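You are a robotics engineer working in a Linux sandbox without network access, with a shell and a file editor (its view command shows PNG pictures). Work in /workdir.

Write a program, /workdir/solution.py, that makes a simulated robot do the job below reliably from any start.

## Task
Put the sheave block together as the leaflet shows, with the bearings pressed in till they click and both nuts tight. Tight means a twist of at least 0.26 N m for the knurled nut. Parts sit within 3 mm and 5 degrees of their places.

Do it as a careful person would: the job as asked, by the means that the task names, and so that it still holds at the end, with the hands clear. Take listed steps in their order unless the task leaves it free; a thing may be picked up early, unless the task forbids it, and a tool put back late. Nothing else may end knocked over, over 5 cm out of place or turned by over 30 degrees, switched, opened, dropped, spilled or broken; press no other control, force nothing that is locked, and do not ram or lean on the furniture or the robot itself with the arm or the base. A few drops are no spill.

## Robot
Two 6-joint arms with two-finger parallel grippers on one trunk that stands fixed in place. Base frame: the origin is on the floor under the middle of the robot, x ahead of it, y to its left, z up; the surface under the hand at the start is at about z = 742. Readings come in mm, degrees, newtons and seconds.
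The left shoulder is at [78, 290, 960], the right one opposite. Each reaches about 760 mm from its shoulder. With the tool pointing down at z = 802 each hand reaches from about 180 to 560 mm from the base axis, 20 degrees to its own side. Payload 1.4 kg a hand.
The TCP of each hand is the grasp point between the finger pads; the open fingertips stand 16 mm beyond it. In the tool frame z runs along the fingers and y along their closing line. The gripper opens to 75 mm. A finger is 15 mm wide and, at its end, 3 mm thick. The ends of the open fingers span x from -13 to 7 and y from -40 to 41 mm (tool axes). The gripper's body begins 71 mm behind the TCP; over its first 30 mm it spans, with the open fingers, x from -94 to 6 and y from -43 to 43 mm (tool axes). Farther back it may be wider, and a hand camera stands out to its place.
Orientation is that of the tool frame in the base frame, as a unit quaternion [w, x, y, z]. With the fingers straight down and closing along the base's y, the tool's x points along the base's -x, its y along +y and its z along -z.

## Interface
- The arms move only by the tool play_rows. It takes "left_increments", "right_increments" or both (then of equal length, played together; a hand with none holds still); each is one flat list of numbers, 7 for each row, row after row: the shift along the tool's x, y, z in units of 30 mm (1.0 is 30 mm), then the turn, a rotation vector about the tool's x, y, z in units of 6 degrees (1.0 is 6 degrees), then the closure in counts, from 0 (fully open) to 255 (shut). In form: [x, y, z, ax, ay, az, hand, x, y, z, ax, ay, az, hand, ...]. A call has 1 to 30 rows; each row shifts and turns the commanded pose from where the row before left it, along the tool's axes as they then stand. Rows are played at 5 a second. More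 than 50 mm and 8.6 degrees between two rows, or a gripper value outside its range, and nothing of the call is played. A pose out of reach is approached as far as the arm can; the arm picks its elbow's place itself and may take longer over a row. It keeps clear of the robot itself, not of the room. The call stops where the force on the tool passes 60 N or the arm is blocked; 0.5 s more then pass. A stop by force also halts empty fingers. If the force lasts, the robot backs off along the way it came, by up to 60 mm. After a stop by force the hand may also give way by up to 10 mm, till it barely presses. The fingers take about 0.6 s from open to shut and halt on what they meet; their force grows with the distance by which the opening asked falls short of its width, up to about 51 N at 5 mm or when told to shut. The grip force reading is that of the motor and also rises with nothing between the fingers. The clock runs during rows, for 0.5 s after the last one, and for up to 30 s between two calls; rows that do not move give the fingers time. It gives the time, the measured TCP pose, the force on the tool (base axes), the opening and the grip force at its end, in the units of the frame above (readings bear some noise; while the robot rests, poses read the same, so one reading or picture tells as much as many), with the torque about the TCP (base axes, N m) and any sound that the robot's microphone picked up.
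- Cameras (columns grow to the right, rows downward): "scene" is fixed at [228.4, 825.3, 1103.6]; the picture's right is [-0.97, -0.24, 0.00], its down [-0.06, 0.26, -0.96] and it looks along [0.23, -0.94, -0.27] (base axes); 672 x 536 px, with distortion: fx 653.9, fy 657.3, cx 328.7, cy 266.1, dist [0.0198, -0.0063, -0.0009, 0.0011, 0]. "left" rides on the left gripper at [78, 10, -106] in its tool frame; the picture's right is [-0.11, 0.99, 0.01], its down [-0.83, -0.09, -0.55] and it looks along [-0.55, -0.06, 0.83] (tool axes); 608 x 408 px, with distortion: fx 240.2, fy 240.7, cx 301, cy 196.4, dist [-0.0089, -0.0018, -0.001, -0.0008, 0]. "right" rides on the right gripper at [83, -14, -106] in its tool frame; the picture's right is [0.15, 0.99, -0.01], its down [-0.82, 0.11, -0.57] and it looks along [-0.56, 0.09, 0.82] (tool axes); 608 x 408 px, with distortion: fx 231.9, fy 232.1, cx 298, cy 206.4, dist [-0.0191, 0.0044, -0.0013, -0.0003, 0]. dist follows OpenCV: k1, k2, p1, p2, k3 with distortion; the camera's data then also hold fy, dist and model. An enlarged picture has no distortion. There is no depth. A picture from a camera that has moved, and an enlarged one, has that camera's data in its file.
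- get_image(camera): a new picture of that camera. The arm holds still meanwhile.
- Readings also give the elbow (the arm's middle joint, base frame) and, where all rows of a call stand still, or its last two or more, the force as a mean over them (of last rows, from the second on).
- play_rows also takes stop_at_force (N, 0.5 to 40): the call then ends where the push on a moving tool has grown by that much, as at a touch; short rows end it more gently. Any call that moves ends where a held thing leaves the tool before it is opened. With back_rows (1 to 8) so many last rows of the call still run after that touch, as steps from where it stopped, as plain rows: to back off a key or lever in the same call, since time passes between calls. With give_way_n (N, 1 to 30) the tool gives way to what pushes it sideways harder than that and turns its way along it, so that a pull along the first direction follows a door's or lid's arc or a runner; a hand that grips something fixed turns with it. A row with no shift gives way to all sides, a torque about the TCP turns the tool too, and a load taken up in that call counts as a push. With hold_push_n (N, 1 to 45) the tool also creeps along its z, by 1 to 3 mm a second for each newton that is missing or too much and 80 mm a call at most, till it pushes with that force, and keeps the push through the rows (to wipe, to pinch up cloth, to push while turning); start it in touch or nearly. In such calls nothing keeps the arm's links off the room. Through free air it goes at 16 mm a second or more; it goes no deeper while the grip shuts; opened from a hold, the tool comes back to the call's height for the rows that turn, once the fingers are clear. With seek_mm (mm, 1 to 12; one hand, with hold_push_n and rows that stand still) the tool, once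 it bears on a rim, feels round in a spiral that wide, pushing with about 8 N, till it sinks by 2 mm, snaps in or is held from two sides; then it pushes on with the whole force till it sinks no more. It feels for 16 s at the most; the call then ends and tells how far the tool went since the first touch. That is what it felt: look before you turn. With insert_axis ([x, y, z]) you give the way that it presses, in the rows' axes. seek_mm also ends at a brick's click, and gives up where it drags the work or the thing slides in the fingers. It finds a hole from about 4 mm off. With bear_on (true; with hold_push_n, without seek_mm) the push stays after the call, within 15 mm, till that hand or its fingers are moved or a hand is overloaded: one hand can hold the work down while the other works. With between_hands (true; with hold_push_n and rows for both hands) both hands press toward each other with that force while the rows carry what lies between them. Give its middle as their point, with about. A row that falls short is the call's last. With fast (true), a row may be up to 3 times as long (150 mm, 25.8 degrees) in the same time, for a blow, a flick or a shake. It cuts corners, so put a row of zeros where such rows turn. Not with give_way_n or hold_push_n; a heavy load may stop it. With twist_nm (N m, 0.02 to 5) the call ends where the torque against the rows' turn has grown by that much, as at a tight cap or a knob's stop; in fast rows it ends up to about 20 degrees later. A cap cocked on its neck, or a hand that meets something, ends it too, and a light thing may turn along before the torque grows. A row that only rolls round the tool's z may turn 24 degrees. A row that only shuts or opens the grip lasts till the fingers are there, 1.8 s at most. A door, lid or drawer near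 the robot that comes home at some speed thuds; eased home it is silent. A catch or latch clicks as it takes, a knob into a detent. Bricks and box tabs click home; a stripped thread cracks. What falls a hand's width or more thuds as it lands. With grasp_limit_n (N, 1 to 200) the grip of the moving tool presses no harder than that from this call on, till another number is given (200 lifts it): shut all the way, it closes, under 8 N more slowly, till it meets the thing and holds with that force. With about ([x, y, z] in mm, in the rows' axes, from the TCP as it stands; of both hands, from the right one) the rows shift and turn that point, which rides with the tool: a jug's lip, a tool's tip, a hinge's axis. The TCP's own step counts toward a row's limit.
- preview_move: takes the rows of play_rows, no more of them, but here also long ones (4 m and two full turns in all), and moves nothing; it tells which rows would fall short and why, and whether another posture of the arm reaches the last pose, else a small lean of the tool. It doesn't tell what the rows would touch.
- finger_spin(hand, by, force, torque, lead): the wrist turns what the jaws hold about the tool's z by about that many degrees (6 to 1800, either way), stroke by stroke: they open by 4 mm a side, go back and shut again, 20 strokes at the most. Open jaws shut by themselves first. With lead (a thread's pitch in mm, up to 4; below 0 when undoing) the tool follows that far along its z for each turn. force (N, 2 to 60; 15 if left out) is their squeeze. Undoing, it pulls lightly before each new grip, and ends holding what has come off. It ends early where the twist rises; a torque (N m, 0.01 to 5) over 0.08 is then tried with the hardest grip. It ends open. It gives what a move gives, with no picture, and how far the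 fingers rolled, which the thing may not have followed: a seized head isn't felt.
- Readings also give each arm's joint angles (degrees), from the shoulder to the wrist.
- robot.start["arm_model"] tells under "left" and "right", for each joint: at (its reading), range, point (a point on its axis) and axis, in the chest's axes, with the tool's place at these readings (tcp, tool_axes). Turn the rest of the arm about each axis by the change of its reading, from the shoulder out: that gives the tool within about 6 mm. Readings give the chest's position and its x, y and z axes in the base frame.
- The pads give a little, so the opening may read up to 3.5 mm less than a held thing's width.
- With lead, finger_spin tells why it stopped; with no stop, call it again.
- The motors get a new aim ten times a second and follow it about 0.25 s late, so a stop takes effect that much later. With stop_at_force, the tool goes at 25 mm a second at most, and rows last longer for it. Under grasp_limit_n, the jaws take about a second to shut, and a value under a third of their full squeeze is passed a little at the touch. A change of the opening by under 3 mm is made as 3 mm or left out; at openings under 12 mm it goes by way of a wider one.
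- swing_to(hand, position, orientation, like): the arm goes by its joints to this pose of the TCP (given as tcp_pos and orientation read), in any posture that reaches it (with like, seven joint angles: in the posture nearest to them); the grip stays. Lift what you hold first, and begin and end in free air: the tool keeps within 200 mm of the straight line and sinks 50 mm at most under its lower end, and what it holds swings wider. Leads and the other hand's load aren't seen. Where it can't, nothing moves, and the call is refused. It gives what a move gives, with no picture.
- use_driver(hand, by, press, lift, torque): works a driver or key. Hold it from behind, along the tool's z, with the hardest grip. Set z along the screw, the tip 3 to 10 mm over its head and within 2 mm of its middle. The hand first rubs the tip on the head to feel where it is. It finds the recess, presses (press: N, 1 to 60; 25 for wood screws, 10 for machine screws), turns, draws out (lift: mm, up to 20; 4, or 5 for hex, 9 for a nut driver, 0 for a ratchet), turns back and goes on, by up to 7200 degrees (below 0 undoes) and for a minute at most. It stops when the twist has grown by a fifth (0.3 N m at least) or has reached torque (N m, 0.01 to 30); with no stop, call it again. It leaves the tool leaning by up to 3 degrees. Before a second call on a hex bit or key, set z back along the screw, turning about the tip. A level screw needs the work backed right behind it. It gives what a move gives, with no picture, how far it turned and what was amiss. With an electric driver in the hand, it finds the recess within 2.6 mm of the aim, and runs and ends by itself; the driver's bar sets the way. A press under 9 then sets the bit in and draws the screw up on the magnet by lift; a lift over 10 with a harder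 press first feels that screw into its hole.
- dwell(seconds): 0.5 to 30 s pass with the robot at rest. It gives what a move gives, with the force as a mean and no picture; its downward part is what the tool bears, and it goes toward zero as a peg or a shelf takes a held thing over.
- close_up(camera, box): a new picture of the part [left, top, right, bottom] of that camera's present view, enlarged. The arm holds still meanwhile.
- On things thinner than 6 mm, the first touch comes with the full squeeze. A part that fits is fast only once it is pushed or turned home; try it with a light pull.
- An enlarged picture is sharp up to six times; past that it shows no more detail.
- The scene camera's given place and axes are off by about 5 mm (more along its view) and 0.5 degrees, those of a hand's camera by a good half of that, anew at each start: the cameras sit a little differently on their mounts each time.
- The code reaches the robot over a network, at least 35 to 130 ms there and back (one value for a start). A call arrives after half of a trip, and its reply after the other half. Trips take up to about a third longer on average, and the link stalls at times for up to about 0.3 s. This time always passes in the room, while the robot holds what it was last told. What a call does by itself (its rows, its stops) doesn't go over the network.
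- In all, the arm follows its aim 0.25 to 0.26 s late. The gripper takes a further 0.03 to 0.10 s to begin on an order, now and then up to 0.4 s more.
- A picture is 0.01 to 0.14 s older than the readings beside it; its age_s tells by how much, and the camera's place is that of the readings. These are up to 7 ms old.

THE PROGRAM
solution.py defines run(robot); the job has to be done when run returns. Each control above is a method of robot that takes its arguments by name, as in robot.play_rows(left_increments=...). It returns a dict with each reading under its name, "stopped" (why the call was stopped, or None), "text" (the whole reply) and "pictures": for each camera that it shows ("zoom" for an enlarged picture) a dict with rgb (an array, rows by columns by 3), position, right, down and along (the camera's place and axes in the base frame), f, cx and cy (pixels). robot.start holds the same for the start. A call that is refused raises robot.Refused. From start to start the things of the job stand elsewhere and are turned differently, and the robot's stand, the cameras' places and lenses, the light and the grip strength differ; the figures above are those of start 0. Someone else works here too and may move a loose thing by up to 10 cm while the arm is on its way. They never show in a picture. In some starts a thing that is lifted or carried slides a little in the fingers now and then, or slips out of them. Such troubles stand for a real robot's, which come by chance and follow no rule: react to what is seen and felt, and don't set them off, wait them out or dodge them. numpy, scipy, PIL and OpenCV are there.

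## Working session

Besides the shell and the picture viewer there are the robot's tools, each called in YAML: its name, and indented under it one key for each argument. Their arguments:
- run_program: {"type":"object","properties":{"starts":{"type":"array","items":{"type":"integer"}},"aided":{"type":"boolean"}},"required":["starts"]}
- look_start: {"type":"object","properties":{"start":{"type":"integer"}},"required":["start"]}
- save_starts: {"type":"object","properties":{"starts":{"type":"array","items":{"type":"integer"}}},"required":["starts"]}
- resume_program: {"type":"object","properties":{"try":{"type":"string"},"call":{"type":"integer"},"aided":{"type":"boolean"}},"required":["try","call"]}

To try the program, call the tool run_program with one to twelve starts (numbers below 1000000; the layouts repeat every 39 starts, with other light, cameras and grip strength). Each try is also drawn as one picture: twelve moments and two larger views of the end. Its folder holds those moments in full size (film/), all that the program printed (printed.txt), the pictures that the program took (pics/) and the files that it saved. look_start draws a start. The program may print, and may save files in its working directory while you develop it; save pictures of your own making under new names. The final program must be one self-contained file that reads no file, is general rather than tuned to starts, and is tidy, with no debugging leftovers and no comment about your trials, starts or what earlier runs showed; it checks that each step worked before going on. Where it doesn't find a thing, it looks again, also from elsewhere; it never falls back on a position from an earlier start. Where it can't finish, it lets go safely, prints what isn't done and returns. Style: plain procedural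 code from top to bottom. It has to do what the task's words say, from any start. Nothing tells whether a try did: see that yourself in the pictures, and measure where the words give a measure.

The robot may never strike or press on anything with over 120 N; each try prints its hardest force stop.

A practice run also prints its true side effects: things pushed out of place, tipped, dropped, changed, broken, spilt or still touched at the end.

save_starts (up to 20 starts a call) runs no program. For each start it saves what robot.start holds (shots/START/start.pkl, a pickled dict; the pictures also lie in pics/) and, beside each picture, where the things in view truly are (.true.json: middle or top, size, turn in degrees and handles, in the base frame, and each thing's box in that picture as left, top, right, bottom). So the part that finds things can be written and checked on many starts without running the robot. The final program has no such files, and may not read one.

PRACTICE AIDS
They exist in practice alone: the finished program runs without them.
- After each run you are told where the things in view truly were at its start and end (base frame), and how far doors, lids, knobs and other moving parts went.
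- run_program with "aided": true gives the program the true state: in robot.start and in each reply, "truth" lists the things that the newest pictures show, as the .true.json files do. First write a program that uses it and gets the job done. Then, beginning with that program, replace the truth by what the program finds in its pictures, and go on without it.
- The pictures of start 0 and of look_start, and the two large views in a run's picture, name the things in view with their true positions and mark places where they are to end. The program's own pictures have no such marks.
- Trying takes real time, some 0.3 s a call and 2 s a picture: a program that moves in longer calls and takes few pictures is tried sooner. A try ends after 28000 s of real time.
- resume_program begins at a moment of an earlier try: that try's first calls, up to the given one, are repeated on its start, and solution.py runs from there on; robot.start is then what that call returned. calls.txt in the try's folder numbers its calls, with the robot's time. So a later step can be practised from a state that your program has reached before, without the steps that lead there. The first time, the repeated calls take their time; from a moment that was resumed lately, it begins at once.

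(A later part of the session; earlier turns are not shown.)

```bash
cd /workdir && cat src/10_core.py src/15_parts.py src/20_pics.py
```

```text
"""Puts the sheave block together with two soft arms and their hand cameras.

Lengths are in mm and angles in radians, unless a name or a comment says otherwise.
A pose is a 4 x 4 matrix in the base frame. All that is known about the robot and
the work is kept in one dict, `job`, which every step reads and updates.
"""
from itertools import combinations, product

import cv2
import numpy as np
from scipy.linalg import block_diag
from scipy.spatial.transform import Rotation

DEG = np.pi / 180
UP = np.array([0.0, 0.0, 1.0])

# ---------------------------------------------------------------- the robot
SHOULDER = np.array([60.0, 300.0, 960.0])   # on the first axis of the left arm
SHOULDER_OUT, UPPER_ARM, FOREARM, ELBOW_STEP, WRIST = 20.0, 264.0, 245.0, 60.0, 74.0
WRIST_TO_TCP = np.array([44.0, 0.0, 166.0])
JOINT_LOW = np.array([-100, -60, 20, -80, -70, -113]) * DEG    # ranges less a margin
JOINT_HIGH = np.array([100, 112, 153, 83, 70, 113]) * DEG
JOINT_LAG = np.array([0.3, 0.6, 0.55, 0.45, 0.4, 0.4]) * DEG   # first guess of the friction
JOINT_STIFFNESS = np.array([80, 80, 80, 10, 10, 10]) * 1000.0  # N mm per radian
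TRUNK_FRONT, TRUNK_TOP, SHOULDER_ROOM = 195.0, 890.0, 150.0    # bounds for a hand's camera
FULL_GAP = 75.0
PINCH = np.array([2.0, 0.0, 11.0])          # the point of the pads that holds a part
# A finger from its tip back, in the tool frame: z, x of the back edge, thickness.
FINGER = [(16, -4.3, 2.5), (0, -18.5, 5.3), (-13, -26.2, 7.6), (-26, -33.8, 13), (-44, -70, 22),
          (-50, -96, 24), (-65, -96, 24)]
FINGER_FRONT = 7.1
TABLE_GUESS = 742.0

# Errors of an arm: joint zeros (6), shift and turn of the camera (6) and of the arm's foot (6),
# sag for each N m at the shoulder, elbow and wrist (3), and play (1).
ERROR_MEAN = np.r_[0, 0.4, np.zeros(14), -1.2, 0, 0.045, 0.03, 0.15, 0.12] * DEG
ERROR_SPREAD = np.r_[np.array([0.5, 0.6, 1, 2.5, 2.5, 2.5]) * DEG, 2.5, 2.5, 2.5, [0.2 * DEG] * 3,
                     10, 4, 4, np.array([0.3, 0.45, 0.01, 0.015, 0.03, 0.2, 0.04]) * DEG]
MOUNT_ERRORS, FOOT_ERRORS = slice(6, 12), slice(12, 18)
CAMERA_STRAY = np.array([0.3] * 3 + [0.07 * DEG] * 3)    # what these errors leave unexplained
EDGE_NOISE = 2.0                            # pixels; generous, as neighbours err alike


class Trouble(Exception):
    """A step did not work; its text says what was seen or felt."""


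# ---------------------------------------------------------------- geometry
def turn(axis, angle):
    c, s = np.cos(angle), np.sin(angle)
    if axis == "x":
        return np.array([[1, 0, 0], [0, c, -s], [0, s, c]])
    if axis == "y":
        return np.array([[c, 0, s], [0, 1, 0], [-s, 0, c]])
    return np.array([[c, -s, 0], [s, c, 0], [0, 0, 1]])


def make_pose(position, rotation=None):
    pose = np.eye(4)
    pose[:3, 3] = position
    if rotation is not None:
        pose[:3, :3] = rotation
    return pose


def small_pose(six):
    return make_pose(six[:3], cv2.Rodrigues(np.array(six[3:6], float))[0])


def six_of(pose):
    return np.r_[pose[:3, 3], Rotation.from_matrix(pose[:3, :3]).as_rotvec()]


def apply(pose, points):
    return np.asarray(points, float) @ pose[:3, :3].T + pose[:3, 3]


def invert(pose):
    return make_pose(-pose[:3, :3].T @ pose[:3, 3], pose[:3, :3].T)


def shifted(pose, shift):
    return make_pose(pose[:3, 3] + shift, pose[:3, :3])


def unit(vectors):
    return vectors / (np.linalg.norm(vectors, axis=-1, keepdims=True) + 1e-12)


def wrap(angle, period=2 * np.pi):
    return (angle + period / 2) % period - period / 2


def yaw_of(pose):
    return np.arctan2(pose[1, 0], pose[0, 0])


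def hand_pose(point, heading, tilt):
    """The tool with its pinch at `point`, its pads upright, leaning by `tilt` toward `heading`."""
    rotation = turn("z", heading) @ turn("y", np.pi - tilt)
    return make_pose(point - rotation @ PINCH, rotation)


def hand_angles(pose):
    heading = np.arctan2(-pose[0, 1], pose[1, 1])
    along = turn("z", -heading) @ pose[:3, 2]
    return heading, np.arctan2(along[0], -along[2])


def hand_hulls(gap):
    """Corners of the convex pieces of the fingers and of the gripper's body, in the tool frame."""
    hulls = [[(x, y, z) for x in (-94, 7) for y in (-44, 44) for z in (-101, -60)]]
    for side in (-1, 1):
        for piece in zip(FINGER, FINGER[1:]):
            hulls.append([(x, side * (gap / 2 + y), z) for z, back, thick in piece
                          for x in (back, FINGER_FRONT) for y in (0, thick)])
    return np.array(hulls, float)


# ---------------------------------------------------------------- kinematics
def chain(arm, q):
    """The tool's pose, a point on each joint's axis, and the axes."""
    r0 = turn("z", q[0])
    r1, r2, r3 = (r0 @ turn("y", pitch) for pitch in np.cumsum(q[1:4]))
    r5 = r3 @ turn("x", -q[4]) @ turn("z", -q[5])
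    p1 = arm["base"] + SHOULDER_OUT * r0[:, 0]
    p2 = p1 + UPPER_ARM * r1[:, 2]
    p3 = p2 + FOREARM * r2[:, 2] - ELBOW_STEP * r2[:, 0]
    p4 = p3 + WRIST * r3[:, 2]
    return (make_pose(p4 + r5 @ WRIST_TO_TCP, r5), np.array([arm["base"], p1, p2, p3, p4, p4]),
            np.array([UP, r0[:, 1], r0[:, 1], r0[:, 1], -r3[:, 0], -r5[:, 2]]))


def jacobian(arm, q, point):
    _, points, axes = chain(arm, q)
    return np.vstack([np.cross(axes, point - points).T, axes.T])


def solve_joints(arm, pose):
    """The joints of a faultless arm at this pose; out of reach, the elbow is straight."""
    wrist = pose[:3, 3] - pose[:3, :3] @ WRIST_TO_TCP - arm["base"]
    swivel = np.arctan2(wrist[1], wrist[0])
    rest = turn("z", -swivel) @ pose[:3, :3]
    pitch = np.arctan2(rest[0, 2], rest[2, 2]) % (2 * np.pi)
    sway = np.arcsin(np.clip(rest[1, 2], -1, 1))
    rest = (turn("y", pitch) @ turn("x", -sway)).T @ rest
    out = np.hypot(wrist[0], wrist[1]) - SHOULDER_OUT - WRIST * np.sin(pitch)
    up = wrist[2] - WRIST * np.cos(pitch)
    fore = np.hypot(FOREARM, ELBOW_STEP)
    cosine = np.clip((out**2 + up**2 - UPPER_ARM**2 - fore**2) / (2 * UPPER_ARM * fore), -1, 1)
    bend = np.arccos(cosine)
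    shoulder = np.arctan2(out, up) - np.arctan2(fore * np.sin(bend), UPPER_ARM + fore * cosine)
    elbow = bend + np.arctan2(ELBOW_STEP, FOREARM)
    return np.array([swivel, shoulder, elbow, pitch - shoulder - elbow, sway, -yaw_of(rest)])


def joint_errors(arm, q, play, errors):
    """How far the links stand from what the motors read."""
    tool, points, axes = chain(arm, q)
    masses = np.array([0, 1.2, 1.0, 0.45, 0.4, 0.7])
    centres = np.vstack([(points[:5] + points[1:]) / 2, apply(tool, [-34, 0, -86])])
    carried = np.cumsum(masses[::-1])[::-1, None]
    lever = np.cumsum((masses[:, None] * centres)[::-1], axis=0)[::-1] - carried * points
    load = 0.00981 * (lever[:, 0] * axes[:, 1] - lever[:, 1] * axes[:, 0])
    slack = errors[21] * np.array([1, 0.3, 0, 0, 0.4, 0.25])
    return errors[:6] + errors[[18, 18, 19, 20, 20, 20]] * load - slack * play


def foot_error(arm, errors):
    return make_pose(arm["base"]) @ small_pose(errors[FOOT_ERRORS]) @ make_pose(-arm["base"])


def true_pose(arm, q, play, errors):
    return foot_error(arm, errors) @ chain(arm, q + joint_errors(arm, q, play, errors))[0]


def tool_pose(arm):
    return true_pose(arm, arm["q"], arm["play"], arm["errors"])


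def camera_mount(arm):
    return arm["mount"] @ small_pose(arm["errors"][MOUNT_ERRORS])


def joints_for(arm, pose, play=0.0):
    """The motor angles at which the tool truly has this pose."""
    q = solve_joints(arm, invert(foot_error(arm, arm["errors"])) @ pose)
    return q - joint_errors(arm, q - arm["errors"][:6], play, arm["errors"])


def joint_room(arm, pose):
    """The angle left before a joint ends or the hand meets the trunk; below zero it is out of reach."""
    q = solve_joints(arm, invert(foot_error(arm, arm["errors"])) @ pose) - arm["errors"][:6]
    eye = apply(chain(arm, q)[0], arm["mount"][:3, 3])
    free = min(max(eye[0] - TRUNK_FRONT, eye[2] - TRUNK_TOP),
               np.linalg.norm((eye - arm["base"])[:2]) - SHOULDER_ROOM)
    return min(np.min(q - JOINT_LOW), np.min(JOINT_HIGH - q), 0.5 * DEG * free)


def elbow_at(arm, pose):
    return solve_joints(arm, invert(foot_error(arm, arm["errors"])) @ pose)[2] - arm["errors"][2]


def within_reach(arm, pose):
    """The pose, drawn toward the shoulder by up to 40 mm where the elbow would be too straight."""
    inward = -4 * unit((pose[:3, 3] - arm["base"]) * (1, 1, 0))
    for _ in range(10):
        if elbow_at(arm, pose) > 32 * DEG:
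            break
        pose = shifted(pose, inward)
    return pose


def bearing_from(arm, point):
    return np.arctan2(point[1] - arm["base"][1], point[0] - arm["base"][0])


# ---------------------------------------------------------------- readings
def read_pose(reply, name):
    w, x, y, z = reply[name + "_orientation"]
    return make_pose(reply[name + "_tcp_pos"], Rotation.from_quat([x, y, z, w]).as_matrix())


def read_camera(picture):
    axes = np.array([picture["right"], picture["down"], picture["along"]]).T
    return make_pose(picture["position"], Rotation.from_matrix(axes).as_matrix())


def read_joints(arm, reply):
    """The joint angles, sharpened by the tool's pose, which is given more finely."""
    a, side = reply[arm["name"] + "_joint angles"], arm["side"]
    q = np.array([-side * a[0], a[1], a[3], a[4], side * (a[5] - 90), side * a[6]]) * DEG
    tool, read = chain(arm, q)[0], read_pose(reply, arm["name"])
    miss = np.r_[read[:3, 3] - tool[:3, 3],
                 Rotation.from_matrix(read[:3, :3] @ tool[:3, :3].T).as_rotvec()]
    weight = np.array([0.01] * 3 + [1.0] * 3)
    rows = np.vstack([jacobian(arm, q, tool[:3, 3]) * weight[:, None], np.eye(6)])
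    return q + np.linalg.lstsq(rows, np.r_[miss * weight, np.zeros(6)], rcond=None)[0]


def take_readings(job, reply):
    for arm in job["arms"]:
        q = read_joints(arm, reply)
        arm["play"] = np.clip(arm["play"] + (q - arm["q"]) / (0.15 * DEG), -1, 1)
        arm["q"], arm["gap"] = q, reply[arm["name"] + "_finger_gap"]
        if arm["held"]:
            arm["held"]["pose"] = tool_pose(arm) @ arm["hold"]
    job["reply"] = reply
    job["snaps"] += "snap" in str(reply.get("heard"))


def new_job(robot):
    job = {"robot": robot, "arms": [], "table": TABLE_GUESS, "things": [], "clutter": np.zeros((0, 3)),
           "views": [], "stations": [], "links": [], "spots": [], "snaps": 0, "placed": None, "stale": False, "surveys": 0,
           "todo": [(kind, list(posts), seat) for kind, posts, seat in STEPS]}
    for name, side in (("left", 1), ("right", -1)):
        arm = {"name": name, "side": side, "base": SHOULDER * [1, side, 1],
               "errors": ERROR_MEAN.copy(), "play": np.zeros(6), "lag": JOINT_LAG.copy(),
               "grip": FULL_GAP, "held": None, "blur": 0.04, "parked": False,
               "prior": (ERROR_MEAN.copy(), np.diag(ERROR_SPREAD**-2))}
        arm["q"] = arm["aim"] = read_joints(arm, robot.start)
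        picture = robot.start["pictures"][name]
        arm["mount"] = invert(chain(arm, arm["q"])[0]) @ read_camera(picture)
        arm["lens"] = {"f": picture["f"], "centre": np.array([picture["cx"], picture["cy"]]),
                       "size": np.array(picture["rgb"].shape[1::-1])}
        job["arms"].append(arm)
    take_readings(job, robot.start)
    return job


# ---------------------------------------------------------------- moving
def swing(job, arm, q):
    """Goes by the joints; afterward the commanded pose is known exactly."""
    pose = chain(arm, q)[0]
    x, y, z, w = Rotation.from_matrix(pose[:3, :3]).as_quat().tolist()
    try:
        reply = job["robot"].swing_to(hand=arm["name"], position=pose[:3, 3].tolist(), orientation=[w, x, y, z])
    except job["robot"].Refused as refusal:
        raise Trouble(f"the {arm['name']} arm refused a move: {refusal}") from None
    take_readings(job, reply)
    arm["aim"] = q


def steady(job, arm):
    """Sets the commanded pose anew, as it strays a little with every call of rows."""
    swing(job, arm, arm["aim"])


def play(job, arm, aims, grips=None, **options):
    """Commands these motor angles and openings, one row for each, or more for a long step."""
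    rows, pose = [], chain(arm, arm["aim"])[0]
    for aim, grip in zip(aims, grips or [arm["grip"]] * len(aims)):
        step = invert(pose) @ chain(arm, aim)[0]
        angle = Rotation.from_matrix(step[:3, :3]).magnitude()
        count = max(np.linalg.norm(step[:3, 3]) / 45, angle / (8.2 * DEG))
        count = 1 + int(count / 3 if options.get("fast") else count)
        for q in np.linspace(arm["aim"], aim, count + 1)[1:]:
            step = invert(pose) @ chain(arm, q)[0]
            pose = pose @ step
            rows.append(np.r_[step[:3, 3] / 30,
                              Rotation.from_matrix(step[:3, :3]).as_rotvec() / (6 * DEG),
                              round(255 * (1 - min(grip, FULL_GAP) / FULL_GAP))])
        arm["aim"], arm["grip"] = aim, grip
    for first in range(0, len(rows), 30):
        numbers = np.ravel(rows[first:first + 30]).tolist()
        reply = job["robot"].play_rows(**{arm["name"] + "_increments": numbers}, **options)
        take_readings(job, reply)
        if reply["stopped"] or "out of reach" in reply["text"]:
            swing(job, arm, arm["q"])
            raise Trouble(f"the {arm['name']} arm stopped: {reply['stopped'] or 'out of reach'}")


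def set_grip(job, arm, gap, **options):
    play(job, arm, [arm["aim"]] * 2, [gap] * 2, **options)


def pushing(arm, point, newtons):
    """How far the motors have to aim past where they stand to press down on this point."""
    return -newtons * jacobian(arm, arm["q"], point)[2] / JOINT_STIFFNESS


def aim_for(arm, pose, way):
    """The motor aims that bring the tool and its load to this pose, each joint coming the given way."""
    q, weight = joints_for(arm, pose, way), WEIGHTS.get(arm["held"]["kind"], 0) if arm["held"] else 0
    return q + way * arm["lag"] + weight * jacobian(arm, q, apply(pose, PINCH))[2] / JOINT_STIFFNESS


def lead(arm, poses):
    """Motor aims that take the tool through these poses, ahead of it by the joints' friction."""
    aims, last = [], arm["q"] - joints_for(arm, tool_pose(arm), arm["play"])
    last = last + joints_for(arm, tool_pose(arm))
    way = np.clip((arm["aim"] - arm["q"]) / arm["lag"], -1, 1)
    for pose in poses:
        q = joints_for(arm, pose)
        way = np.clip(way + (q - last) / (0.12 * DEG), -1, 1)
        aims.append(aim_for(arm, pose, way))
        last = q
    return aims, way


def line(start, end, step):
    """Poses along a straight line, at most `step` apart, which slow down toward the end."""
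    first, last = (np.r_[apply(pose, PINCH), hand_angles(pose)] for pose in (start, end))
    change = last - first
    count = max(np.linalg.norm(change[:3]) / step, np.linalg.norm(change[3:]) / (7 * DEG))
    shares = np.linspace(0, 1, int(count) + 2)[1:]
    if count > 2:
        shares = np.r_[shares[:-1], 1 - 0.3 * shares[0], 1]
    sways = [Rotation.from_matrix(hand_pose(0, *v[3:])[:3, :3].T @ pose[:3, :3]).as_rotvec()
             for v, pose in ((first, start), (last, end))]
    poses = []
    for share in shares:
        v = first + share * change
        sway = small_pose(np.r_[0, 0, 0, sways[0] + share * (sways[1] - sways[0])])
        poses.append(hand_pose(v[:3], v[3], v[4]) @ make_pose(PINCH) @ sway @ make_pose(-PINCH))
    return poses


def move(job, arm, *corners, step=30.0):
    """Moves through free air along straight lines, and learns the friction from the miss."""
    poses, before = [tool_pose(arm)], arm["q"]
    for corner in corners:
        poses += line(poses[-1], corner, step)
    aims, way = lead(arm, poses[1:])
    play(job, arm, [np.clip(aim, JOINT_LOW - 4 * DEG, JOINT_HIGH + 4 * DEG) for aim in aims + aims[-1:]])
    miss = np.clip(arm["q"] - joints_for(arm, poses[-1], way), -DEG, DEG)
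    miss *= (np.abs(arm["q"] - before) > 2 * DEG) & (np.abs(way) == 1)
    arm["lag"] = np.clip(arm["lag"] - 0.1 * miss * way, 0.4 * JOINT_LAG, 3 * JOINT_LAG)


# ---------------------------------------------------------------- the parts
# Posts on the wall plate: place along the plate, radius, height of the top.
AXLES = [(-54.0, 4.0, 72.5), (54.0, 4.0, 72.5)]
MIDDLE_POST = [(0.0, 4.0, 55.5)]
END_POSTS = [(-94.0, 3.0, 55.5), (94.0, 3.0, 55.5)]
POSTS = AXLES + MIDDLE_POST + END_POSTS
PLATE_THICKNESS, BOARD_THICKNESS = 6.0, 8.0
THREAD_END = 54.0                           # a part can catch on the step there

# A shape stands on z = 0. Drums: x, y, radius, bottom, top. Rings (holes and marks): x, y,
# radius, z. Slabs: half length, half width, bottom, top. Lines: their corners.
SHAPES = {
    "leaflet": {"lines": [[(0, -210, 3), (0, 210, 3), (148, 210, 262), (148, -210, 262), (0, -210, 3)]]},
    "stand": {"lines": [[(0, -210, 3), (0, 210, 3), (190, 210, 3), (42, 210, 262), (42, -210, 262),
                         (190, -210, 3), (0, -210, 3)],
                        [(8, -126, 3), (72, -126, 208)], [(8, 126, 3), (72, 126, 208)]]},
    "board": {"slabs": [(75, 50, 0, BOARD_THICKNESS)]},
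    "plate": {"slabs": [(107.8, 41.8, 0, PLATE_THICKNESS)],
              "drums": [(x, 0, r, PLATE_THICKNESS, top - 1) for x, r, top in POSTS],
              "rings": [(x, y, 4.45, PLATE_THICKNESS) for x in (-92, 92) for y in (-29, 29)]},
    "cover": {"slabs": [(106, 17, 0, 4)], "rings": [(x, 0, r + 0.3, 4) for x, r, _ in POSTS]},
    "spacer": {"drums": [(0, 0, 9, 0.35, 9.65)], "rings": [(0, 0, 4.3, 10)]},
    "sheave": {"drums": [(0, 0, 28.85, 0.2, 2.1), (0, 0, 28.85, 15.9, 17.8)], "rings": [(0, 0, 11.05, 18)],
               "cores": [(0, 0, 24, 0, 18)]},
    "bearing": {"drums": [(0, 0, 11, 0.9, 10.5), (0, 0, 13, 10.5, 12), (0, 0, 7, 12, 16)],
                "rings": [(0, 0, 4.15, 16), (0, 0, 10.8, 12)]},
    "pillar": {"drums": [(0, 0, 9, 0.3, 44.7)], "rings": [(0, 0, 4.2, 45)]},
    "roller": {"drums": [(0, 0, 6.93, 0.3, 44.7)], "rings": [(0, 0, 3.3, 45)]},
    "washer": {"drums": [(0, 0, 12, 0.1, 2.9)], "rings": [(0, 0, 4.25, 3)]},
    "nut": {"drums": [(0, 0, 15.9, 0.3, 13.7)], "rings": [(0, 0, 4.25, 14)]},
}
CLEAREST_LEVEL = {"leaflet": 3, "stand": 3, "plate": 4.5, "bearing": 14}    # seen from above; others: the top
# Heights over the table at which a thing may stand; others stand on the table or the peg board.
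RESTS = {"plate": (0,), "board": (0,), "cover": (0, 12), "washer": (0, BOARD_THICKNESS, 16)}
# How a part is held: its width between the pads, and the pinch's height over its foot.
GRIPS = {"spacer": (18, 8.5), "sheave": (58, 14), "bearing": (26, 11), "pillar": (18, 38),
         "roller": (14, 38), "cover": (34, 3), "washer": (24, 3), "nut": (32, 9), "post": (8, 24)}
WEIGHTS = {"cover": 2.2, "sheave": 0.7, "pillar": 0.5, "nut": 0.4, "bearing": 0.3}     # N; others are light

# The leaflet's steps: the kind of part, its posts, and the height of its foot when it is home.
STEPS = [("spacer", AXLES, 6), ("sheave", AXLES, 16), ("bearing", AXLES, 25), ("spacer", AXLES, 41),
         ("pillar", MIDDLE_POST, 6), ("roller", END_POSTS, 6), ("cover", MIDDLE_POST, 51),
         ("washer", AXLES, 55), ("nut", AXLES, 58)]
RELEASE = {"bearing": 7, "washer": 4, "nut": 6}     # let go this far over the seat; others 1
SLACK = {"bearing": 4.0}                    # it may be seen this far over the seat; others 2.5
LONGEST_LEAD = 185.0                        # of the command over the tool; more counts as blocked
EASY_REACH, LONGEST_SLIDE = 545.0, 42.0     # a plate that lies farther off is drawn in by this
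NUT_TWIST = 0.52                            # N m as read; about 0.1 of it is the joints' friction
NUT_OPENING = 52.0
MAP_CORNER, MAP_SIZE = np.array([170.0, -960.0]), np.array([720.0, 1920.0])    # where parts are sought
# Lookouts: bearing outward from the shoulder, reach, height, tilt and roll, in degrees and mm.
# The first ones pass over the stands, whose places are not known by then.
PARKED = (50, 272, 1055, 20, 0)
HIGH_LOOKOUTS = [(-50, 330, 1050, 19, 35), (-15, 290, 1047, 17, 10), (30, 310, 1047, 18, -15)]
LOW_LOOKOUTS = [(50, 430, 930, 8, 0), (40, 290, 950, 0, -30), (0, 240, 960, 0, 0), (0, 390, 930, 5, 0),
                (-33, 450, 930, 10, 25), (-55, 290, 950, 0, 45)]
FIRST_LOOKOUTS = [HIGH_LOOKOUTS[0], (-45, 400, 1050, 30, -20), (-25, 250, 1047, 25, -45), HIGH_LOOKOUTS[1],
                  (0, 350, 1050, 30, 50), HIGH_LOOKOUTS[2], (10, 240, 1055, 20, 0), PARKED]
SURE, POSSIBLE = 0.6, 0.5                   # shares of a thing's edges that the lookouts show
ATTEMPTS = 8                                # for each part
CARRY_HEIGHT = 88.0                         # of a carried part's foot, over the table
TILTS = np.array([14, 20, 7, 26, 0, 31, 36, 40, 44, 47, 52]) * DEG     # of the hand, the best first


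# ---------------------------------------------------------------- pictures
def project(view, points):
    local = apply(invert(view["camera"]), points)
    return view["f"] * local[..., :2] / np.maximum(local[..., 2:], 1.0) + view["centre"]


def scale_of(view, pose):
    """Pixels for each mm at this pose."""
    return view["f"] / max(apply(invert(view["camera"]), pose[:3, 3])[2], 50)


def take_picture(job, arm, box=None):
    """A picture of the hand's camera, free of distortion; with a box, that part enlarged."""
    if box is None:
        picture = job["robot"].get_image(camera=arm["name"])["pictures"][arm["name"]]
    else:
        reply = job["robot"].close_up(camera=arm["name"], box=[float(side) for side in box])
        picture = reply["pictures"]["zoom"]
    f, cx, cy = picture["f"], picture["cx"] - 0.5, picture["cy"] - 0.5
    rgb, filled = picture["rgb"], np.broadcast_to(np.uint8(1), picture["rgb"].shape[:2])
    if box is None and picture.get("dist") is not None:
        lenses = [np.array([[f, 0, cx], [0, fy, cy], [0, 0, 1]]) for fy in (picture["fy"], f)]
        rgb, filled = (cv2.undistort(image, lenses[0], np.array(picture["dist"], float), None, lenses[1])
                       for image in (rgb, 255 * filled))
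        filled //= 255
    view = {"rgb": rgb, "filled": filled, "f": f, "centre": np.array([cx, cy]),
            "arm": arm, "q": arm["q"], "play": arm["play"], "gap": arm["gap"]}
    view["n"] = getattr(job["robot"], "n", 0)  #D
    place_view(view)
    return view


def place_view(view):
    """Works out where the camera stood and which pixels the hand leaves free."""
    arm, free = view["arm"], view["filled"].copy()
    view["tool"] = true_pose(arm, view["q"], view["play"], arm["errors"])
    view["camera"] = view["tool"] @ camera_mount(arm)
    for corners in hand_hulls(view["gap"]):
        pixels = project(view, apply(view["tool"], corners))
        cv2.fillConvexPoly(free, cv2.convexHull(np.round(pixels).astype(np.int32)), 0)
    margin = 3 + 2 * int(view["f"] * arm["blur"])
    view["free"] = cv2.erode(free, np.ones((margin, margin), np.uint8))


def wide_view(arm, tool):
    """What the hand's camera would take in with the tool at this pose."""
    return dict(arm["lens"], camera=tool @ camera_mount(arm))


def zoom_on(job, arm, points, margin):
    """An enlarged picture that holds these points with a margin (mm) round them."""
    wide = wide_view(arm, tool_pose(arm))
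    points = np.atleast_2d(points)
    pixels, size = np.clip(project(wide, points), 0, wide["size"]), wide["size"]
    pad = margin * wide["f"] / np.linalg.norm(points - wide["camera"][:3, 3], axis=1).mean()
    half = size * np.clip(np.max((np.ptp(pixels, axis=0) + 2 * pad) / size), 1 / 6, 0.8) / 2
    middle = np.clip((pixels.min(axis=0) + pixels.max(axis=0)) / 2, half, size - half)
    return take_picture(job, arm, np.r_[middle - half, middle + half])
```

```bash
cd /workdir && cat src/30_edges.py src/40_calib.py
```

```text
# ---------------------------------------------------------------- fitting shapes to edges
def line_samples(start, end, spacing):
    start, end = np.array(start, float), np.array(end, float)
    count = int(np.linalg.norm(end - start) / spacing)
    points = start + (np.arange(count)[:, None] + 0.5) / max(count, 1) * (end - start)
    return np.c_[points, np.tile(unit(end - start), (count, 1))]


def ring_samples(x, y, radius, z, spacing):
    angles = np.linspace(0, 2 * np.pi, max(10, int(2 * np.pi * radius / spacing)), endpoint=False)
    c, s = np.cos(angles), np.sin(angles)
    return np.c_[x + radius * c, y + radius * s, z + 0 * c, -s, c, 0 * c]


def shape_edges(shape, eye, spacing):
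    """Points on a shape's edges and outlines as seen from `eye`, each with the edge's direction."""
    samples = [ring_samples(*ring, spacing) for ring in shape.get("rings", [])]
    for corners in shape.get("lines", []):
        samples += [line_samples(*ends, spacing) for ends in zip(corners, corners[1:])]
    for x, y, radius, bottom, top in shape.get("drums", []):
        samples += [ring_samples(x, y, radius, z, spacing) for z in (bottom, top)]
        toward = np.arctan2(eye[1] - y, eye[0] - x)
        spread = np.arccos(min(1.0, radius / (np.hypot(eye[0] - x, eye[1] - y) + 1e-9)))
        for angle in (toward - spread, toward + spread):
            side = x + radius * np.cos(angle), y + radius * np.sin(angle)
            samples.append(line_samples((*side, bottom), (*side, top), spacing))
    for x, y, bottom, top in shape.get("slabs", []):
        corners = [(x, y), (-x, y), (-x, -y), (x, -y)]
        samples += [line_samples((*corners[k - 1], z), (*corners[k], z), 2 * spacing)
                    for k in range(4) for z in (bottom, top)]
    return np.vstack(samples)


def hidden_by(thing, starts, ends, margin):
    """Whether each straight line passes through the thing, grown by `margin`."""
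    local, shape = invert(thing["pose"]), thing["shape"]
    starts = apply(local, starts)
    rays = apply(local, ends) - starts + 1e-9

    def within(axis, low, high):
        limits = (np.array([[low - margin], [high + margin]]) - starts[:, axis]) / rays[:, axis]
        return np.sort(limits, axis=0)

    spans = [[within(0, -x, x), within(1, -y, y), within(2, bottom, top)]
             for x, y, bottom, top in shape.get("slabs", [])]
    square = np.sum(rays[:, :2] ** 2, axis=1)
    for x, y, radius, bottom, top in shape.get("drums", []) + shape.get("cores", []):
        offset = starts[:, :2] - (x, y)
        nearest = -np.sum(offset * rays[:, :2], axis=1) / square
        depth = nearest**2 - (np.sum(offset**2, axis=1) - (radius + margin) ** 2) / square
        spans.append([nearest + np.outer([-1, 1], np.sqrt(np.maximum(depth, 0))), within(2, bottom, top)])
    hidden = np.zeros(len(starts), bool)
    for span in map(np.array, spans):
        hidden |= np.maximum(span[:, 0].max(axis=0), 0) < np.minimum(span[:, 1].min(axis=0), 1)
    return hidden


def in_picture(view, pixels, border=4):
    height, width = view["free"].shape
    x, y = np.moveaxis(np.round(pixels).astype(int), -1, 0)
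    inside = (x >= border) & (y >= border) & (x < width - border) & (y < height - border)
    return inside & (view["free"][y.clip(0, height - 1), x.clip(0, width - 1)] > 0)


def seen_edges(view, thing, pose, others):
    """The thing's visible edges at this pose: pixels, normals, and how they move with the pose."""
    eye, axes = view["camera"][:3, 3], view["camera"][:3, :3]
    samples = shape_edges(thing["shape"], apply(invert(pose), eye), 4 / scale_of(view, pose))
    points = apply(pose, samples[:, :3])
    shown = in_picture(view, project(view, points)) & ((points - eye) @ axes[:, 2] > 20)
    shown &= ~hidden_by(dict(thing, pose=pose), points, eye, -0.1)
    for other in others:
        if other is not thing:
            shown &= ~hidden_by(other, points, eye, 0.8)
    points, along = points[shown], samples[shown, 3:] @ pose[:3, :3].T
    local = (points - eye) @ axes
    flow = axes.T[:2] - (local[:, :2] / local[:, 2:])[:, :, None] * axes[:, 2]
    flow *= (view["f"] / local[:, 2])[:, None, None]
    normals = unit(np.einsum("nij,nj->ni", flow, along))[:, ::-1] * (1, -1)
    flow = np.concatenate([flow, np.cross((points - pose[:3, 3])[:, None], flow)], axis=2)
    return project(view, points), normals, flow @ np.kron(np.eye(2), pose[:3, :3])


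def edge_field(rgb, blur, faint=0.012):
    """Edges as complex numbers: twice the angle of their normal, and a size of up to 1."""
    smooth = cv2.GaussianBlur(np.log(rgb.astype(np.float32) + 25), (0, 0), blur)
    dx, dy = (cv2.Sobel(smooth, -1, 1 - k, k, scale=blur / 8) for k in (0, 1))
    xx, xy, yy = (cv2.transform(a * b, np.full((1, 3), 1 / 3)) for a, b in ((dx, dx), (dx, dy), (dy, dy)))
    return (xx - yy + 2j * xy) / (xx + yy + faint**2)


def search_pose(views, thing, others, changes, grain):
    """The best of these small changes of the thing's pose, which lie about `grain` mm apart."""
    scores = np.zeros(len(changes))
    for view in views:
        pixels, normals, flow = seen_edges(view, thing, thing["pose"], others)
        if not len(pixels):
            continue
        keep = slice(None, None, 1 + len(pixels) // 300)
        blur = max(1.0, 0.35 * grain * scale_of(view, thing["pose"]))
        field = edge_field(view["rgb"], blur) * view["free"]
        field = np.pad(field[1:-1, 1:-1], 1)
        x, y = np.moveaxis(pixels[keep, :, None] + 0.5 + flow[keep] @ changes.T, 1, 0).astype(int)
        found = field[y.clip(0, field.shape[0] - 1), x.clip(0, field.shape[1] - 1)]
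        scores += np.real((normals[keep] @ (1, -1j)) ** 2 @ found)
    return thing["pose"] @ small_pose(changes[np.argmax(scores)])


def grid(*spans):
    """All combinations of values; each span is (reach, step), or 0 for no change."""
    axes = [np.arange(-int(s[0] / s[1]), int(s[0] / s[1]) + 1) * s[1] if s else [0.0] for s in spans]
    return np.stack(np.meshgrid(*axes, indexing="ij"), axis=-1).reshape(-1, len(spans))


def nearest_edges(view, pixels, normals, reach):
    """How far along each normal the picture has an edge, and how clear it is, from 0 to 1."""
    steps = np.arange(-int(2 * reach) - 2, int(2 * reach) + 3)
    low, high = (np.int32(bound(pixels, axis=0) + bound(steps) + pad).clip(0) for bound, pad in ((np.min, -5), (np.max, 6)))
    smooth = cv2.GaussianBlur(view["rgb"][low[1]:high[1], low[0]:high[0]].astype(np.float32), (0, 0), 0.7)
    spots = (pixels - low)[:, None] + steps[:, None] * normals[:, None]
    sideways = (normals[:, ::-1] * (1, -1))[:, None]
    strips = [cv2.remap(smooth, (spots + side * sideways).astype(np.float32), None,
                        cv2.INTER_LINEAR, borderMode=cv2.BORDER_REPLICATE) for side in (-1.5, 0, 1.5)]
    mean = sum(strips) / 3
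    across = np.linalg.norm(mean[:, 2:] - mean[:, :-2], axis=2) / 2
    along = np.linalg.norm(strips[2] - strips[0], axis=2)[:, 2:-2] / 3
    left, peak, right = across[:, :-2], across[:, 1:-1], across[:, 2:]
    faint = 0.025 * (mean[:, 2:-2].mean(axis=2) + 25)
    clear = peak**2 / (peak**2 + 4 * along**2 + faint**2) * (peak >= left) * (peak > right)
    offsets = steps[2:-2] + np.clip(0.5 * (right - left) / (2 * peak - left - right + 1e-6), -1, 1)
    best = np.arange(len(pixels)), np.argmax(clear * peak**0.3 * np.exp(-0.5 * (offsets / reach) ** 2), 1)
    return offsets[best], clear[best]


def refine_pose(views, thing, others, pose, spread, reaches=(3, 2, 1.5, 1, 1)):
    """Fits the pose to the edges, within about `spread` of the one that the thing is thought to have.

    Gives the pose, the share of its edges that were found, and the inverse of its covariance.
    """
    trust, share = np.diag(np.asarray(spread, float) ** -2), 0.0
    certainty = trust
    for reach in reaches:
        offsets, clear, slopes = np.zeros(0), np.zeros(0), np.zeros((0, 6))
        for view in views:
            pixels, normals, flow = seen_edges(view, thing, pose, others)
            if len(pixels):
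                coarse = max(1.0, 0.2 * scale_of(view, pose))
                found = nearest_edges(view, pixels, normals, reach * coarse)
                offsets, clear = np.r_[offsets, found[0] / coarse], np.r_[clear, found[1]]
                slopes = np.vstack([slopes, np.einsum("ni,nij->nj", normals, flow) / coarse])
        gone, step = six_of(invert(thing["pose"]) @ pose), np.zeros(6)
        for _ in range(4):
            fit = clear / (1 + ((offsets - slopes @ step) / reach) ** 2) ** 2
            certainty = (slopes.T * fit) @ slopes / EDGE_NOISE**2 + trust
            step = np.linalg.solve(certainty, (slopes.T * fit) @ offsets / EDGE_NOISE**2 - trust @ gone)
        pose = pose @ small_pose(step)
        share = np.sum(clear * (np.abs(offsets - slopes @ step) < 1.3)) / max(len(clear), 25)
    return pose, share, certainty


# ---------------------------------------------------------------- calibration
def find_fingertips(arm, views):
    """Finds how the camera sits on the hand, from pictures of the open fingers on varied grounds."""
    view = dict(views[0], rgb=np.uint8(np.mean([v["rgb"] for v in views], axis=0)),
                free=views[0]["filled"])
    outline = ([(back, 0, z) for z, back, _ in FINGER[3::-1]] + [(FINGER_FRONT, 0, FINGER[0][0])]
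               + [(FINGER_FRONT, thick, z) for z, _, thick in FINGER[:3]])
    lines = [[(x, side * (view["gap"] / 2 + y), z) for x, y, z in outline] for side in (-1, 1)]
    fingers = {"shape": {"lines": lines}, "pose": view["tool"]}
    pose = search_pose([view], fingers, [], grid((14, 0.5), (10, 0.5), 0, 0, 0, 0), 1.5)
    pose, share, certainty = refine_pose([view], fingers, [], pose, ERROR_SPREAD[MOUNT_ERRORS],
                                         (8, 6, 4, 3, 2, 1.5, 1, 1))
    if share < 0.5:
        raise Trouble(f"the {arm['name']} camera does not show the fingertips")

    def mount_error(change):
        return six_of(invert(arm["mount"]) @ invert(pose @ small_pose(change)) @ view["camera"])

    found = mount_error(np.zeros(6))
    back = np.linalg.inv([(mount_error(nudge) - found) / 1e-4 for nudge in np.eye(6) * 1e-4])
    arm["errors"][MOUNT_ERRORS] = arm["prior"][0][MOUNT_ERRORS] = found
    arm["prior"][1][MOUNT_ERRORS, MOUNT_ERRORS] = back @ certainty @ back.T
    arm["blur"] = 0.004


def features(view):
    """Rays to the picture's keypoints, in the camera's frame, and their descriptors."""
    if "features" not in view:
        grey = cv2.cvtColor(view["rgb"], cv2.COLOR_RGB2GRAY)
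        mask = cv2.erode(view["free"], np.ones((9, 9), np.uint8))
        points, words = cv2.SIFT_create(1000, contrastThreshold=0.025).detectAndCompute(grey, mask)
        pixels = np.array([point.pt for point in points]).reshape(-1, 2) - 0.25
        rays = np.c_[(pixels - view["centre"]) / view["f"], np.ones(len(pixels))]
        words = np.zeros((0, 128), np.float32) if words is None else words
        view["features"] = rays, unit(np.sqrt(words)).astype(np.float32)
    return view["features"]


def match_views(first, second):
    """Pairs of rays that point at the same spots from two places."""
    (rays_a, words_a), (rays_b, words_b) = features(first), features(second)
    if min(len(rays_a), len(rays_b)) < 20:
        return (), ()
    likeness = words_a @ words_b.T
    rows, best = np.arange(len(likeness)), likeness.argmax(axis=1)
    mutual, top = likeness.argmax(axis=0)[best] == rows, likeness[rows, best].copy()
    likeness[rows, best] = 0
    clear = mutual & (1 - top < 0.6 * (1 - likeness.max(axis=1)))
    if clear.sum() < 15:
        return (), ()
    a, b = rays_a[clear], rays_b[best[clear]]
    _, good = cv2.findEssentialMat(a[:, :2], b[:, :2], np.eye(3), cv2.RANSAC, 0.99,
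                                   1.2 / min(first["f"], second["f"]), 200)
    if good is None or good.sum() < 12:
        return (), ()
    chosen = np.flatnonzero(good)
    chosen = chosen[::1 + len(chosen) // 60]
    return unit(a[chosen]), unit(b[chosen])


def ray_misses(cameras_a, rays_a, cameras_b, rays_b, heights):
    """The angles by which pairs of rays fail to meet, and to meet at their known heights."""
    a = np.einsum("nij,nj->ni", cameras_a[:, :3, :3], rays_a)
    b = np.einsum("nij,nj->ni", cameras_b[:, :3, :3], rays_b)
    eye_a, eye_b = cameras_a[:, :3, 3], cameras_b[:, :3, 3]
    plane_a, plane_b = np.cross(unit(eye_b - eye_a), a), np.cross(unit(eye_b - eye_a), b)
    gaps = np.sum(plane_a * b, axis=1) / np.sqrt(np.sum(plane_a**2 + plane_b**2, axis=1))
    far_a, far_b = (heights - eye_a[:, 2]) / a[:, 2], (heights - eye_b[:, 2]) / b[:, 2]
    apart = eye_a + far_a[:, None] * a - eye_b - far_b[:, None] * b
    apart = np.sum(apart * unit(np.cross(plane_a, UP)), axis=1)
    return np.where(np.isnan(heights), gaps, apart / np.hypot(far_a / a[:, 2], far_b / b[:, 2]))


def link_views(job, view):
    """Adds a wide picture, and what it has in common with the earlier ones, to the calibration."""
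    for other in job["stations"]:
        apart = np.linalg.norm(view["camera"][:3, 3] - other["camera"][:3, 3])
        for a, b in zip(*(match_views(view, other) if apart > 30 else ((), ()))):
            job["links"].append([len(job["stations"]), other["station"], *a, *b, np.nan])
    view["station"] = len(job["stations"])
    job["stations"].append(view)


def calibrate(job, more_links=()):
    """Finds the errors of both arms, and the table's height, such that all the linked rays meet.

    A link holds two stations, a ray from each, and the spot's height over the table, if known.
    """
    views, links = job["stations"], np.array([*job["links"], *more_links])
    if len(links) < 200:
        raise Trouble("the pictures have too little in common to calibrate the arms")
    i, j, a, b = links[:, 0].astype(int), links[:, 1].astype(int), links[:, 2:5], links[:, 5:8]
    shared, rows = 2 * len(ERROR_MEAN) + 1, np.arange(len(links))

    def cameras_at(values):
        errors = dict(zip(("left", "right"), values[1:shared].reshape(2, -1)))
        return np.array([true_pose(v["arm"], v["q"], v["play"], errors[v["arm"]["name"]])
                         @ v["arm"]["mount"] @ small_pose(errors[v["arm"]["name"]][MOUNT_ERRORS])
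                         @ small_pose(stray) for v, stray in zip(views, values[shared:].reshape(-1, 6))])

    strays = np.tile(CAMERA_STRAY, len(views))
    values = np.hstack([job["table"], *(arm["errors"] for arm in job["arms"]), 0 * strays])
    mean = np.hstack([job["table"], *(arm["prior"][0] for arm in job["arms"]), 0 * strays])
    trust = block_diag(0.01, *(arm["prior"][1] for arm in job["arms"]), np.diag(strays**-2))
    for noise in (0.03, 0.02, 0.01, 0.005, 0.003, 0.002, 0.001, 0.001, 0.001):
        cameras, heights = cameras_at(values), values[0] + links[:, 8]
        misses = ray_misses(cameras[i], a, cameras[j], b, heights)
        slopes = np.zeros((len(links), len(values)))
        for k, nudge in enumerate(np.eye(shared, len(values)) * 1e-5):
            moved = cameras_at(values + nudge)
            slopes[:, k] = ray_misses(moved[i], a, moved[j], b, heights + nudge[0]) - misses
        for k, nudge in enumerate(np.eye(6) * 1e-5, shared):
            moved = cameras @ small_pose(nudge)
            slopes[rows, k + 6 * i] = ray_misses(moved[i], a, cameras[j], b, heights) - misses
            slopes[rows, k + 6 * j] = ray_misses(cameras[i], a, moved[j], b, heights) - misses
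        slopes /= 1e-5
        weighted = slopes.T / (noise**2 + misses**2)
        values -= np.linalg.solve(weighted @ slopes + trust, weighted @ misses + trust @ (values - mean))
    if np.median(np.abs(misses)) > 0.15 * DEG:
        raise Trouble("the pictures do not agree with the arms' readings")
    job["table"] = values[0]
    for arm, errors in zip(job["arms"], values[1:shared].reshape(2, -1)):
        arm["errors"] = errors
    for view in views + job["views"]:
        place_view(view)
    return misses, values[shared:].reshape(-1, 6)
```

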